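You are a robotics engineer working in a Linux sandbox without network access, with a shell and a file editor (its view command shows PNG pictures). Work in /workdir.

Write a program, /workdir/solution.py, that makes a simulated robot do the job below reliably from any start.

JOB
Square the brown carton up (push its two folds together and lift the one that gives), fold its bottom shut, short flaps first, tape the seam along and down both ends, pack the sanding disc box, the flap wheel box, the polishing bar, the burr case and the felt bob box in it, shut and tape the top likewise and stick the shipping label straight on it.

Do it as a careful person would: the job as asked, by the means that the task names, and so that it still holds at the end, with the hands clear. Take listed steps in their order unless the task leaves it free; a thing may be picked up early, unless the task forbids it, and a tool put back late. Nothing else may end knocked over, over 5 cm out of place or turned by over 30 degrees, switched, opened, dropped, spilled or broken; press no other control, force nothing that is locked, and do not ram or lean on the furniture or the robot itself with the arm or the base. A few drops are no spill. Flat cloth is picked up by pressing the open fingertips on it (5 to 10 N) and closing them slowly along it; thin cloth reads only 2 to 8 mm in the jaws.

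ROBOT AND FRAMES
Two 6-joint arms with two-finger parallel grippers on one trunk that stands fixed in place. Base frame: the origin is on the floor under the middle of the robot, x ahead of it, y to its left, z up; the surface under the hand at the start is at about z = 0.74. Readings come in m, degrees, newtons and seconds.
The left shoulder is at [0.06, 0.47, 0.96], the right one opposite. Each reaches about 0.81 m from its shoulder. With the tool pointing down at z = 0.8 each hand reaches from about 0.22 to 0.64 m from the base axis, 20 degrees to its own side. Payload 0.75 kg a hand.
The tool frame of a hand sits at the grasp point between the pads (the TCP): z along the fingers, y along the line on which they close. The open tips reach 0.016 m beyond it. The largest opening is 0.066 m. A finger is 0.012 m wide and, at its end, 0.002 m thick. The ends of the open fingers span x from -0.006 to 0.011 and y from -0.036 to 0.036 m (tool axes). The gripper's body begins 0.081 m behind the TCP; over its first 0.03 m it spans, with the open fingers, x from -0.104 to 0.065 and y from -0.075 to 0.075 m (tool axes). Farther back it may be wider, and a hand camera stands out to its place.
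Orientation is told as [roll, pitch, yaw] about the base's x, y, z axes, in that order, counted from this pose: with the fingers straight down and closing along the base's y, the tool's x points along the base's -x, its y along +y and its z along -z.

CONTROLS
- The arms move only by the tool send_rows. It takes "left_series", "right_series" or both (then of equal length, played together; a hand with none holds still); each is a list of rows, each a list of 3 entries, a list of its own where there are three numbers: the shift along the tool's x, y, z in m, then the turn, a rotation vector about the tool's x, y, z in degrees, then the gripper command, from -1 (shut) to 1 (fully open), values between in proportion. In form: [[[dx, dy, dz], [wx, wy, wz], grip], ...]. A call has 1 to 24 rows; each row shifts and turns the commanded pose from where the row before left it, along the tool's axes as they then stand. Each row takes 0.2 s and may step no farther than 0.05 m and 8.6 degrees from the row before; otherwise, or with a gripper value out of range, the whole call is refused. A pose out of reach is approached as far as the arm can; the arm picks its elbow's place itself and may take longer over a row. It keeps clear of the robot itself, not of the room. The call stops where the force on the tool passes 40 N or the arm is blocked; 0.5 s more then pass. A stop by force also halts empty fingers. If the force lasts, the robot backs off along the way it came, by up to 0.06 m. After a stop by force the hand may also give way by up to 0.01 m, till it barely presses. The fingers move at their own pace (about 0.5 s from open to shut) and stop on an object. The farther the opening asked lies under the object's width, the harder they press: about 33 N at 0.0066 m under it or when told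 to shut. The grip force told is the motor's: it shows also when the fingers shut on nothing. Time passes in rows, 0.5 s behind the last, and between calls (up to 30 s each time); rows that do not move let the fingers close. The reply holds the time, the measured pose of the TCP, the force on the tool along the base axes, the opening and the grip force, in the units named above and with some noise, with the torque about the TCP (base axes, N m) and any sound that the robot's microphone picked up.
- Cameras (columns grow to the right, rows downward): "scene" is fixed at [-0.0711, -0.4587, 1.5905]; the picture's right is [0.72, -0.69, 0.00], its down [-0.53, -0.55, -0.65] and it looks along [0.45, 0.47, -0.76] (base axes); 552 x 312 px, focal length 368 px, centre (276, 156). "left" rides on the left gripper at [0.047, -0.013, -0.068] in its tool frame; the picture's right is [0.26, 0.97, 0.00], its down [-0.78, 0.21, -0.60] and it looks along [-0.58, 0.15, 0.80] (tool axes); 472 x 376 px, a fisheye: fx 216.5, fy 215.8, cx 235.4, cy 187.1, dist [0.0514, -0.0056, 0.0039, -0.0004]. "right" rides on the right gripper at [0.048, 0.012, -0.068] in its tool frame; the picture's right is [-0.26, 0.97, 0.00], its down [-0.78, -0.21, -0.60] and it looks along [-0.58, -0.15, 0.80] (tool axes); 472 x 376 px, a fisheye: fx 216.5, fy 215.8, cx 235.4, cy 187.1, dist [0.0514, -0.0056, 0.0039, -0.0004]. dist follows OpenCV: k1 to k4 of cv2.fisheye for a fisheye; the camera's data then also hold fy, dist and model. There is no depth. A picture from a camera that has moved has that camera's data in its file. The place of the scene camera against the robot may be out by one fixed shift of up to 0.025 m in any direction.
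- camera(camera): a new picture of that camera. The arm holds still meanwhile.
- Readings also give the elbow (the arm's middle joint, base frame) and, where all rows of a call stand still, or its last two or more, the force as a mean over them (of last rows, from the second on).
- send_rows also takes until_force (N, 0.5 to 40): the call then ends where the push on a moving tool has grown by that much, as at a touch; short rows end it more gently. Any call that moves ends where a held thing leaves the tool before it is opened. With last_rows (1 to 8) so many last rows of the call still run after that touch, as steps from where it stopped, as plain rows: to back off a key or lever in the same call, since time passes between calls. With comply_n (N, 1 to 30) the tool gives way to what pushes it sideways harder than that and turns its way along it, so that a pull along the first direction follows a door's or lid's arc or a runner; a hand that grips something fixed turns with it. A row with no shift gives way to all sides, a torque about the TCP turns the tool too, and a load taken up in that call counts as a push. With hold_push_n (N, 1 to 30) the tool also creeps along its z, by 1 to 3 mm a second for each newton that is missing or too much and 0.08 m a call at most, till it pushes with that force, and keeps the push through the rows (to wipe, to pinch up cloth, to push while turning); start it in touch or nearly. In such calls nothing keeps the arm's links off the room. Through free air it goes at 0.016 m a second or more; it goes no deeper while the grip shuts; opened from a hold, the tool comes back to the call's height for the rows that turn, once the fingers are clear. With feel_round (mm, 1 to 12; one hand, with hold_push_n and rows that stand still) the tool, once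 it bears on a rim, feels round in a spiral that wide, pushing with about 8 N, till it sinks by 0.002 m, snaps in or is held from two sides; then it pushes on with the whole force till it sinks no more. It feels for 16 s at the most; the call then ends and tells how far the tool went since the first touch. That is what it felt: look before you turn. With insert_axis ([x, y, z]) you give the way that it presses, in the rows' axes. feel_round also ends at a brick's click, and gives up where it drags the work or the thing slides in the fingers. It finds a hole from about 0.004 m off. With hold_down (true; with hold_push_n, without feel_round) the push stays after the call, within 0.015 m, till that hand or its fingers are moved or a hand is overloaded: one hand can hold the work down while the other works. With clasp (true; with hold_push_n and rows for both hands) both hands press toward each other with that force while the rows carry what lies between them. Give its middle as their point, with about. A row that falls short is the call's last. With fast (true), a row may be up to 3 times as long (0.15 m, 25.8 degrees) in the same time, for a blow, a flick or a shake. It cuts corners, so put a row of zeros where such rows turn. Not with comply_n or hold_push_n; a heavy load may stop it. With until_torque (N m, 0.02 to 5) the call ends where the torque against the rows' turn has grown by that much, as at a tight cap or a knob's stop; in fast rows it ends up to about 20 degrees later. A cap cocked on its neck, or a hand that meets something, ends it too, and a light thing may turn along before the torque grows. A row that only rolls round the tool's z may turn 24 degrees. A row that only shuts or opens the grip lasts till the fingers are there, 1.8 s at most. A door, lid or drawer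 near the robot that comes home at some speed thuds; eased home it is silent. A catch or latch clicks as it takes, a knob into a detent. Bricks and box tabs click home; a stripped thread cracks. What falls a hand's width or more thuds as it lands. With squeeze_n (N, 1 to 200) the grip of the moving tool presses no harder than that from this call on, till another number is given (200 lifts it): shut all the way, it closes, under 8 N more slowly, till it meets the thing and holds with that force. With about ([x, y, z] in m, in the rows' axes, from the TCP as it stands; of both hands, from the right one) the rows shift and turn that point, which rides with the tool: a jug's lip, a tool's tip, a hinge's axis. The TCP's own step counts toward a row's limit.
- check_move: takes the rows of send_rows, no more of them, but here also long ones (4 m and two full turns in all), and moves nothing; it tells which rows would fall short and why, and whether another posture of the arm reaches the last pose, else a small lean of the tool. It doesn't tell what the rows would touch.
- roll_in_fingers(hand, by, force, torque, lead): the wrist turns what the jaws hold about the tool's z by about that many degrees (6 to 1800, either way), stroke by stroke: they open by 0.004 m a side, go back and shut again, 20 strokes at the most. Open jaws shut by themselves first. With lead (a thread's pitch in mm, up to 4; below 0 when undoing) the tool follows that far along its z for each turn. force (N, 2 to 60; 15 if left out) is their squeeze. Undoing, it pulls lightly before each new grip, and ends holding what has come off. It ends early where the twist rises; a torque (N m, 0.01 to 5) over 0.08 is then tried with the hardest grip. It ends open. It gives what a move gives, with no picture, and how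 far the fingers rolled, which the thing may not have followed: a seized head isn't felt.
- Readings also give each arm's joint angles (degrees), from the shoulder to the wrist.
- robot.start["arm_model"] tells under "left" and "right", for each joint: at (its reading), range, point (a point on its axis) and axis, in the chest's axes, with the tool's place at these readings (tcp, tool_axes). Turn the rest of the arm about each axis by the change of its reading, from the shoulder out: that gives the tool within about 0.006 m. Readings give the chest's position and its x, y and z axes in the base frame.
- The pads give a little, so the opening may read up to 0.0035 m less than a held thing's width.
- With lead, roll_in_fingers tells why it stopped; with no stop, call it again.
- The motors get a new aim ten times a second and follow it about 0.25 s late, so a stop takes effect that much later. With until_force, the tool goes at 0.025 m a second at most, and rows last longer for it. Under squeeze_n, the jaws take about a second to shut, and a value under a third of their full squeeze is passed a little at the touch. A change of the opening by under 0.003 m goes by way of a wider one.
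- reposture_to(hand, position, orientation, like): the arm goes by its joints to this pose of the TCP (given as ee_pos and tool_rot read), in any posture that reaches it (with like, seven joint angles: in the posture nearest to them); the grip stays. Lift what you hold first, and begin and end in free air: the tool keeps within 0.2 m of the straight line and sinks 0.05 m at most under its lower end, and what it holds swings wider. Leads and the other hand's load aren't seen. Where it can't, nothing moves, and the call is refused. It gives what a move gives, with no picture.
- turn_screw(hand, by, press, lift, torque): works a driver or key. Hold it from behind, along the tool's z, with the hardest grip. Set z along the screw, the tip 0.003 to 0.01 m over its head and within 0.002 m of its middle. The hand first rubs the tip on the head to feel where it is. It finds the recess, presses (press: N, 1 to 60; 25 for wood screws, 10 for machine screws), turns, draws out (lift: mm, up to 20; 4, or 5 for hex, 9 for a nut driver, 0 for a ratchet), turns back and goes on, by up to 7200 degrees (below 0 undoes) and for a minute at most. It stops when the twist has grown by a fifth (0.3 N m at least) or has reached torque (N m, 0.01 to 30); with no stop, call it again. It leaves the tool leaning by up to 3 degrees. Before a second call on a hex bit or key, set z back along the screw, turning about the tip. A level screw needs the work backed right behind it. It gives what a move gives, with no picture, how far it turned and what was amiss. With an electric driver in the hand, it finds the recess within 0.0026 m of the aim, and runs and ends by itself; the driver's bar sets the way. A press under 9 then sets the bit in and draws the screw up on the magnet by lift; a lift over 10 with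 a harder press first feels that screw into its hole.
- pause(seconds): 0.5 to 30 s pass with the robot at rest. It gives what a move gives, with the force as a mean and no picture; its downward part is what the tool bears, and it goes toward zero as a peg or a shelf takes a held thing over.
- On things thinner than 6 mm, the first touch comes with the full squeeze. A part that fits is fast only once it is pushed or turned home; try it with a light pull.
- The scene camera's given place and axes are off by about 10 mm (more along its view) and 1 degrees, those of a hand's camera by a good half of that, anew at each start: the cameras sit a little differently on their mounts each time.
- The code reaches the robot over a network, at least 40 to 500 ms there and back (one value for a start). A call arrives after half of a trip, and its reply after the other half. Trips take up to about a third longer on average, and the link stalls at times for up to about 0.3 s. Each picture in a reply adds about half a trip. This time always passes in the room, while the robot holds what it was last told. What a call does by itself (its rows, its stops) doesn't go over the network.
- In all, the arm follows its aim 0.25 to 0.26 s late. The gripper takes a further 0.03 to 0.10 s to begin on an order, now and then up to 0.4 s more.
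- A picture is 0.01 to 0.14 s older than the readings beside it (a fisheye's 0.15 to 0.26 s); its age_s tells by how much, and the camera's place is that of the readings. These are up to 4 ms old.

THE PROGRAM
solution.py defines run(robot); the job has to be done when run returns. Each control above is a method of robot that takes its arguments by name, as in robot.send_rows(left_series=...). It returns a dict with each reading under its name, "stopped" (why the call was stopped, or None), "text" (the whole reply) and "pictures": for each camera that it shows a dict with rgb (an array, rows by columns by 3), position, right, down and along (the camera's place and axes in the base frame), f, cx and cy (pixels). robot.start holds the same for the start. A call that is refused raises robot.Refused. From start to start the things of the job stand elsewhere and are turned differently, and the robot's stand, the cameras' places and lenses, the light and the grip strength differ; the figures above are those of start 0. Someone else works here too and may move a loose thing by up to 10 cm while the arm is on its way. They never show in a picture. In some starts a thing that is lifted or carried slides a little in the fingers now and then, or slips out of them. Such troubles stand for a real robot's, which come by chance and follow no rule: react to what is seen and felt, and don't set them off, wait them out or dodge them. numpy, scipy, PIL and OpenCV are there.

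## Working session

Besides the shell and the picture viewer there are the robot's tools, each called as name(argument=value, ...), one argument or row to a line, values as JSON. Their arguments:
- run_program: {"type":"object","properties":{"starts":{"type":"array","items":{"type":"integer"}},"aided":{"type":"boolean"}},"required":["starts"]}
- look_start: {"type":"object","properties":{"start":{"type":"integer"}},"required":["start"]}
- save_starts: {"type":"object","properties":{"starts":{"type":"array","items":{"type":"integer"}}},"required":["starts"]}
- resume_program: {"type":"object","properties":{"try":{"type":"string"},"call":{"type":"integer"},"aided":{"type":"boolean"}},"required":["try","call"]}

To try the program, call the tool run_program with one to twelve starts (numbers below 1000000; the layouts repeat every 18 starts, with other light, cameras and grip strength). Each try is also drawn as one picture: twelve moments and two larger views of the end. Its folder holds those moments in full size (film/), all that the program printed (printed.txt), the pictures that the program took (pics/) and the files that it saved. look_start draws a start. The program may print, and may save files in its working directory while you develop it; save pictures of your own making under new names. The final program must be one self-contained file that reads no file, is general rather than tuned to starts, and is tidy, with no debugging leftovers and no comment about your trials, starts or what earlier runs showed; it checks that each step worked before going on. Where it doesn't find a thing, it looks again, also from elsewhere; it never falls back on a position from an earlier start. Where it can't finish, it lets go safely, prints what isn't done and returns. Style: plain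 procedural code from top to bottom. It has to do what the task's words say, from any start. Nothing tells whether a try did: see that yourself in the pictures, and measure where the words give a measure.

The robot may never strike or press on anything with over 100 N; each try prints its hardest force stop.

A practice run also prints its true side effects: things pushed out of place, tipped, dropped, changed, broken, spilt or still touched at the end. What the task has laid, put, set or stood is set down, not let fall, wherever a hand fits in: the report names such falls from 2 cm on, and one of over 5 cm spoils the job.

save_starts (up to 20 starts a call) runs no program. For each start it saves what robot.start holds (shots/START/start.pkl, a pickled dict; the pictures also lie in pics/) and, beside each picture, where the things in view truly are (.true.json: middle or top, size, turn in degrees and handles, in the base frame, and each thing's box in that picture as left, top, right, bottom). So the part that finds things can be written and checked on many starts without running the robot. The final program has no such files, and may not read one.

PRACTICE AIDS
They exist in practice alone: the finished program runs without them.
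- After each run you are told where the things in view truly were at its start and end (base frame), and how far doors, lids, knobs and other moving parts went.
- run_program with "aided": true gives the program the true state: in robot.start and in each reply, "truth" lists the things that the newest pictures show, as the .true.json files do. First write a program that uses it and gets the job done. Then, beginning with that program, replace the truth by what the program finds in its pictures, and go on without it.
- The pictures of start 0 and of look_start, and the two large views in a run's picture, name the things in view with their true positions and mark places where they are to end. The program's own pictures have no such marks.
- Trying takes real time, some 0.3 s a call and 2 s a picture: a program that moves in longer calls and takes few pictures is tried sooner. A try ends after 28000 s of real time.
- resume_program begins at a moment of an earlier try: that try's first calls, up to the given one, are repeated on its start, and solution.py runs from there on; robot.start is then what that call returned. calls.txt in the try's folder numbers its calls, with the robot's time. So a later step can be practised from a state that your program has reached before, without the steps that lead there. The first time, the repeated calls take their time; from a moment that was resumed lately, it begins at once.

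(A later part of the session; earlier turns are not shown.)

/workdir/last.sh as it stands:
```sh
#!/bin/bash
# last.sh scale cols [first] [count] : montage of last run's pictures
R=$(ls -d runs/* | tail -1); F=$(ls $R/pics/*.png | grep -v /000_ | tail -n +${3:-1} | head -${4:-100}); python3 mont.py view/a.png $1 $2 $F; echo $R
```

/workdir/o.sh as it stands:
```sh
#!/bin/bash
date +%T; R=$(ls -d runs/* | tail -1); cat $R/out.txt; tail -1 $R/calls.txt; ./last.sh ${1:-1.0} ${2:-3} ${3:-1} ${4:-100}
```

resume_program(
  try="041_start13",
  call=208,
  aided=true,
)

```text
start 13: the program ran to its end; ended at 458 s after 17 calls; force stops 0; side effects: none; picture: runs/042_start13/film.png
truly, at the start (base frame, m): brown carton middle [0.345, 0.15, 0.742], turned -90.0 degrees; sanding disc box middle [0.244, 0.519, 0.759], turned 133.0 degrees; brown carton inside top [0.303, 0.15, 0.818], turned -90.0 degrees; flap wheel box middle [0.354, 0.532, 0.758], turned -36.0 degrees; polishing bar middle [0.556, 0.234, 0.753], turned 130.0 degrees; burr case middle [0.271, -0.387, 0.751], turned 114.0 degrees; felt bob box middle [0.384, -0.366, 0.757], turned -19.0 degrees; shipping label middle [0.473, 0.395, 0.815], turned -90.0 degrees; brown carton back wall middle [0.345, 0.0, 0.751], turned to 178.0 degrees (shut 90.0, open 0.0); brown carton back top flap middle [0.431, 0.0, 0.751], turned to 0.0 degrees (shut 90.0, open 0.0); brown carton back bottom flap middle [0.259, 0.0, 0.751], turned to 0.0 degrees (shut 90.0, open 0.0); brown carton front top flap middle [0.431, 0.15, 0.742], turned to 0.0 degrees (shut 90.0, open 0.0); brown carton left wall middle [0.345, 0.185, 0.748], turned to 2.0 degrees (shut 90.0, open 0.0); brown carton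 front bottom flap middle [0.259, 0.15, 0.742], turned to 0.0 degrees (shut 90.0, open 0.0); brown carton left top flap middle [0.428, 0.185, 0.748], turned to 0.0 degrees (shut 90.0, open 0.0); red tape gun middle [0.363, -0.215, 0.769], turned 0.0 degrees
truly, at the end (base frame, m): brown carton middle [0.331, -0.09, 0.864], turned -32.0 degrees; sanding disc box middle [0.244, 0.519, 0.759], turned 133.0 degrees; brown carton inside top [0.371, -0.024, 0.906], turned -32.0 degrees; flap wheel box middle [0.354, 0.532, 0.758], turned -36.0 degrees; polishing bar middle [0.556, 0.234, 0.753], turned 130.0 degrees; burr case middle [0.271, -0.387, 0.751], turned 114.0 degrees; felt bob box middle [0.384, -0.366, 0.757], turned -19.0 degrees; shipping label middle [0.392, 0.009, 0.914], turned -121.0 degrees; brown carton back bottom flap middle [0.391, 0.009, 0.912], turned to 90.3 degrees (shut 90.0, open 0.0); brown carton left bottom flap middle [0.308, 0.014, 0.908], turned to 90.0 degrees (shut 90.0, open 0.0); brown carton right bottom flap middle [0.434, -0.063, 0.908], turned to 90.0 degrees (shut 90.0, open 0.0); brown carton front bottom flap middle [0.351, -0.057, 0.912], turned to 90.2 degrees (shut 90.0, open 0.0); brown carton left wall middle [0.276, 0.034, 0.864], turned to 89.9 degrees (shut 90.0, open 0.0); brown carton back wall middle [0.411, 0.041, 0.864], turned to 90.1 degrees (shut 90.0, open 0.0); brown carton right wall middle [0.466, -0.083, 0.864], turned to 89.9 degrees (shut 90.0, open 0.0); brown carton left top flap middle [0.276, 0.034, 0.782], turned to -0.0 degrees (shut 90.0, open 0.0)
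truly, parts that move: brown carton back wall turns from 90 (shut) to 0 (open) degrees: 178 at the start, 90.1 to 178 on the way, 90.1 at the end; brown carton back top flap turns from 90 (shut) to 0 (open) degrees: 0 at the start, -0.1 to 1.1 on the way, 0.4 at the end; brown carton back bottom flap turns from 90 (shut) to 0 (open) degrees: 0 at the start, 0 to 90.3 on the way, 90.3 at the end; brown carton front top flap turns from 90 (shut) to 0 (open) degrees: 0 at the start, 0 to 0.7 on the way, 0.1 at the end; brown carton left wall turns from 90 (shut) to 0 (open) degrees: 2 at the start, 2 to 89.9 on the way, 89.9 at the end; brown carton front bottom flap turns from 90 (shut) to 0 (open) degrees: 0 at the start, 0 to 90.2 on the way, 90.2 at the end; brown carton left top flap turns from 90 (shut) to 0 (open) degrees: 0 at the start, 0 to 0 on the way, -0 at the end; brown carton right bottom flap turns from 90 (shut) to 0 (open) degrees: 90 at the start, 89.9 to 90 on the way, 90 at the end
```

```bash
cd /workdir && ./o.sh 0.8 4 2 12 | cut -c1-220
```

```text
00:55:58
[ 0.3501 -0.0152  0.864 ] -30.32190954851699
438.7 pressed ([0.372, 0.018, 0.92], -120.0, 0, [0.914, 0.927]) [ 3. -1. -0.] [1.8, -1.3, 15.0] [ 0.1  2.3  0.6 -0.6  0.6  0.5] [ 0.3501 -0.0142  0.864 ]
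440.5 wiped ([0.371, 0.018, 0.92], -120.0, 0, [0.914, 0.927]) [10. -9. -2.] [6.9, 3.3, 2.9] [ 1.4 -0.1  0.2 -0.1  0.3  0.8] [ 0.3491 -0.0152  0.864 ]
442.2 open ([0.369, 0.02, 0.92], -120.0, 0, [0.914, 0.925]) [ 4. -5. -1.] [5.5, 2.0, 7.6] [ 0.7  0.   0.  -0.2  0.6  0.6] [ 0.3466 -0.0129  0.864 ]
444.6 back ([0.368, 0.02, 0.914], -120.0, 0, [0.914, 0.914]) [ 4. -4. -1.] [4.9, 2.9, 5.2] [ 0.7  0.   0.  -0.3  0.7  0.6] [ 0.3471 -0.0132  0.864 ]
446.7 away ([0.364, 0.022, 0.914], -120.0, 0, [0.914, 0.914]) [ 1. -3. -0.] [3.2, 3.9, 4.5] [ 0.4  0.1 -0.1 -0.5  0.8  0.6] [ 0.3433 -0.0107  0.864 ]
449.5 wiped ([0.333, 0.042, 0.914], -120.0, 0, [0.914, 0.914]) [ 4. -3. -1.] [4.9, 2.9, 5.3] [ 0.7 -0.3  0.6 -0.3  0.1  0.7] [0.313  0.0083 0.864 ]
454.2 wiped ([0.388, 0.015, 0.914], -121.0, 0, [0.914, 0.914]) [-8.  8. -0.] [-6.8, -2.1, 11.7] [-1.2  2.2 -0.2 -1.   1.3 -0. ] [ 0.3668 -0.0174  0.864 ]
455.8 up ([0.392, 0.009, 0.914], -121.0, 0, [0.914, 0.914]) [ 1. -0. -2.] [0.4, 0.9, -3.8] [-0.  -1.4 -1.4 -0.6  1.   0.7] [ 0.3708 -0.0244  0.864 ]
225 457.8 s camera
runs/042_start13
```

View /workdir/view/a.png

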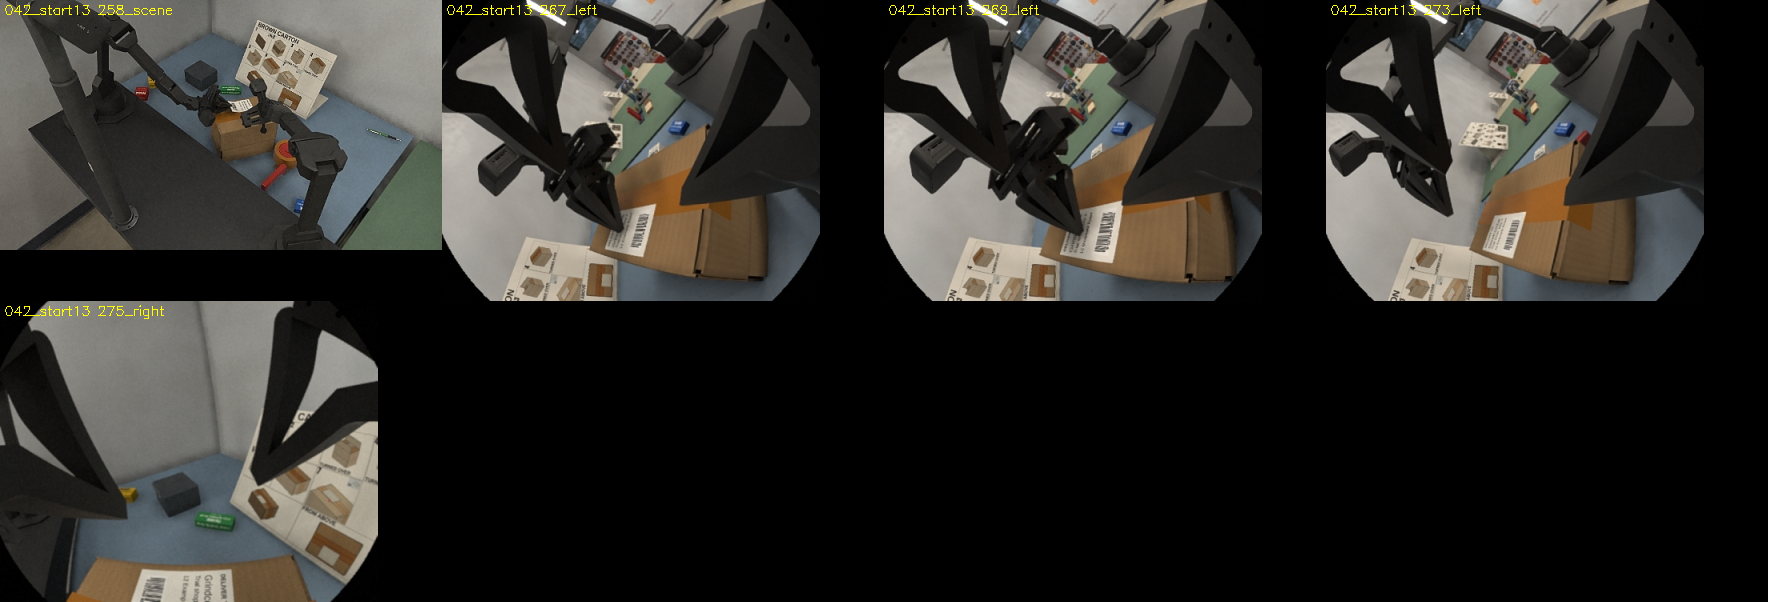

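```bash
cd /workdir && ls -la . dev runs | head -150
```

```text
.:
total 88
drwxr-xr-x  8 agent agent  4096 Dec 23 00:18 .
drwxr-xr-x 22 root  root   4096 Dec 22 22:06 ..
-rwxr-xr-x  1 agent agent   628 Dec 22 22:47 b.py
-rwxr-xr-x  1 agent agent   238 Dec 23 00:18 c.sh
-rwxr-xr-x  1 agent agent   541 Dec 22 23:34 crop.py
drwxr-xr-x  2 agent agent  4096 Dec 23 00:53 dev
-rwxr-xr-x  1 agent agent  1289 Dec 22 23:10 dry.py
-rwxr-xr-x  1 agent agent   232 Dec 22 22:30 last.sh
-rw-r--r--  1 agent agent   725 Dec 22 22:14 mont.py
-rwxr-xr-x  1 agent agent   135 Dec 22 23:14 o.sh
drwxr-xr-x  2 agent agent  4096 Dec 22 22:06 pics
drwxr-xr-x 48 agent agent  4096 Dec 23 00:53 runs
drwxr-xr-x 20 agent agent  4096 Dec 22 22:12 shots
-rw-r--r--  1 agent agent 20299 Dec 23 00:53 solution.py
drwxr-xr-x  3 agent agent  4096 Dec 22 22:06 start0
drwxr-xr-x  2 agent agent  4096 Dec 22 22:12 view

dev:
total 216
drwxr-xr-x 2 agent agent  4096 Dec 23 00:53 .
drwxr-xr-x 8 agent agent  4096 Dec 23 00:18 ..
-rw-r--r-- 1 agent agent   687 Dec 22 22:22 a1.py
-rw-r--r-- 1 agent agent  1001 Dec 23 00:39 a10.py
-rw-r--r-- 1 agent agent  3980 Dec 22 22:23 a2.py
-rw-r--r-- 1 agent agent  2288 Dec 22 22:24 a3.py
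-rw-r--r-- 1 agent agent  2122 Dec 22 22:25 a4.py
-rw-r--r-- 1 agent agent   551 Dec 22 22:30 a5.py
-rw-r--r-- 1 agent agent  1458 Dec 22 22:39 a6.py
-rw-r--r-- 1 agent agent  1051 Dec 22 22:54 a7.py
-rw-r--r-- 1 agent agent  1013 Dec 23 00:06 a8.py
-rw-r--r-- 1 agent agent   975 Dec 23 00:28 a9.py
-rw-r--r-- 1 agent agent 21084 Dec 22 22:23 cal13.pkl
-rw-r--r-- 1 agent agent  1168 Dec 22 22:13 e1.py
-rw-r--r-- 1 agent agent  1157 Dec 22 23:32 e10.py
-rw-r--r-- 1 agent agent   767 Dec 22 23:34 e11.py
-rw-r--r-- 1 agent agent  5093 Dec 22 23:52 e12.py
-rw-r--r-- 1 agent agent  5202 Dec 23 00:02 e13.py
-rw-r--r-- 1 agent agent  4489 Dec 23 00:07 e14.py
-rw-r--r-- 1 agent agent   540 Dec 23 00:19 e15.py
-rw-r--r-- 1 agent agent   387 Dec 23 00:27 e16.py
-rw-r--r-- 1 agent agent  2200 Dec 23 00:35 e17.py
-rw-r--r-- 1 agent agent  1978 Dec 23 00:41 e18.py
-rw-r--r-- 1 agent agent  2792 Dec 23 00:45 e19.py
-rw-r--r-- 1 agent agent  2277 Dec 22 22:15 e2.py
-rw-r--r-- 1 agent agent  2165 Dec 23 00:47 e20.py
-rw-r--r-- 1 agent agent  1409 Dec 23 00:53 e21.py
-rw-r--r-- 1 agent agent  1586 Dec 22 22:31 e3.py
-rw-r--r-- 1 agent agent  1259 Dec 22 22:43 e4.py
-rw-r--r-- 1 agent agent  1062 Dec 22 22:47 e5.py
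-rw-r--r-- 1 agent agent  2166 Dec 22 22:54 e6.py
-rw-r--r-- 1 agent agent   383 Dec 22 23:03 e7.py
-rw-r--r-- 1 agent agent  1150 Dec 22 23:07 e8.py
-rw-r--r-- 1 agent agent  4571 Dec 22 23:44 e9.py
-rw-r--r-- 1 agent agent  3721 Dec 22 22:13 lib0.py
-rw-r--r-- 1 agent agent  9040 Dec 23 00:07 lib1.py
-rw-r--r-- 1 agent agent  8972 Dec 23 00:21 lib2.py
-rw-r--r-- 1 agent agent  1589 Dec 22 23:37 map.py
-rw-r--r-- 1 agent agent   649 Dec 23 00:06 plot.py
-rw-r--r-- 1 agent agent  1362 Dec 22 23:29 s1.py
-rw-r--r-- 1 agent agent  1222 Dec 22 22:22 vis0.py

runs:
total 192
drwxr-xr-x 48 agent agent 4096 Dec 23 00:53 .
drwxr-xr-x  8 agent agent 4096 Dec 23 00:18 ..
drwxr-xr-x  3 agent agent 4096 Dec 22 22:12 002_start1
drwxr-xr-x  4 agent agent 4096 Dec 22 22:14 003_start6
drwxr-xr-x  4 agent agent 4096 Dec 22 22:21 004_start13
drwxr-xr-x  4 agent agent 4096 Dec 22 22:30 005_start13
drwxr-xr-x  4 agent agent 4096 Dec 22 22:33 006_start13
drwxr-xr-x  4 agent agent 4096 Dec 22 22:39 007_start13
drwxr-xr-x  4 agent agent 4096 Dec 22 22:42 008_start13
drwxr-xr-x  4 agent agent 4096 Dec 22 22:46 009_start13
drwxr-xr-x  4 agent agent 4096 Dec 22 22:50 010_start13
drwxr-xr-x  4 agent agent 4096 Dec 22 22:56 011_start13
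drwxr-xr-x  4 agent agent 4096 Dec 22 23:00 012_start13
drwxr-xr-x  4 agent agent 4096 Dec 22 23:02 013_start13
drwxr-xr-x  4 agent agent 4096 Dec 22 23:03 014_start13
drwxr-xr-x  4 agent agent 4096 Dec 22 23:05 015_start13
drwxr-xr-x  4 agent agent 4096 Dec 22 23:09 016_start13
drwxr-xr-x  4 agent agent 4096 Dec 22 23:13 017_start13
drwxr-xr-x  4 agent agent 4096 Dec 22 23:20 018_start13
drwxr-xr-x  4 agent agent 4096 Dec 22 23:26 019_start13
drwxr-xr-x  4 agent agent 4096 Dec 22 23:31 020_start13
drwxr-xr-x  4 agent agent 4096 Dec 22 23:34 021_start13
drwxr-xr-x  4 agent agent 4096 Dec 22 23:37 022_start13
drwxr-xr-x  4 agent agent 4096 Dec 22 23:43 023_start13
drwxr-xr-x  4 agent agent 4096 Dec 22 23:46 024_start13
drwxr-xr-x  4 agent agent 4096 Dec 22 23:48 025_start13
drwxr-xr-x  4 agent agent 4096 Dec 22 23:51 026_start13
drwxr-xr-x  4 agent agent 4096 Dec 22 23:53 027_start13
drwxr-xr-x  4 agent agent 4096 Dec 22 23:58 028_start0
drwxr-xr-x  4 agent agent 4096 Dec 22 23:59 028_start1
drwxr-xr-x  4 agent agent 4096 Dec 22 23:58 028_start13
drwxr-xr-x  4 agent agent 4096 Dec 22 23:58 028_start2
drwxr-xr-x  4 agent agent 4096 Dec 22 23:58 028_start3
drwxr-xr-x  4 agent agent 4096 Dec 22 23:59 028_start6
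drwxr-xr-x  4 agent agent 4096 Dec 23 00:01 029_start13
drwxr-xr-x  4 agent agent 4096 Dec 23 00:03 030_start13
drwxr-xr-x  4 agent agent 4096 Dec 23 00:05 031_start13
drwxr-xr-x  4 agent agent 4096 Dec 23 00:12 032_start13
drwxr-xr-x  4 agent agent 4096 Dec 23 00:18 033_start13
drwxr-xr-x  4 agent agent 4096 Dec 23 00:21 034_start13
drwxr-xr-x  4 agent agent 4096 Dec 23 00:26 035_start13
drwxr-xr-x  4 agent agent 4096 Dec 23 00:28 036_start13
drwxr-xr-x  4 agent agent 4096 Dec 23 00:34 037_start13
drwxr-xr-x  4 agent agent 4096 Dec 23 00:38 038_start13
drwxr-xr-x  4 agent agent 4096 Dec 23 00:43 039_start13
drwxr-xr-x  4 agent agent 4096 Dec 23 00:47 040_start13
drwxr-xr-x  4 agent agent 4096 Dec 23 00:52 041_start13
drwxr-xr-x  4 agent agent 4096 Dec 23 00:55 042_start13
```

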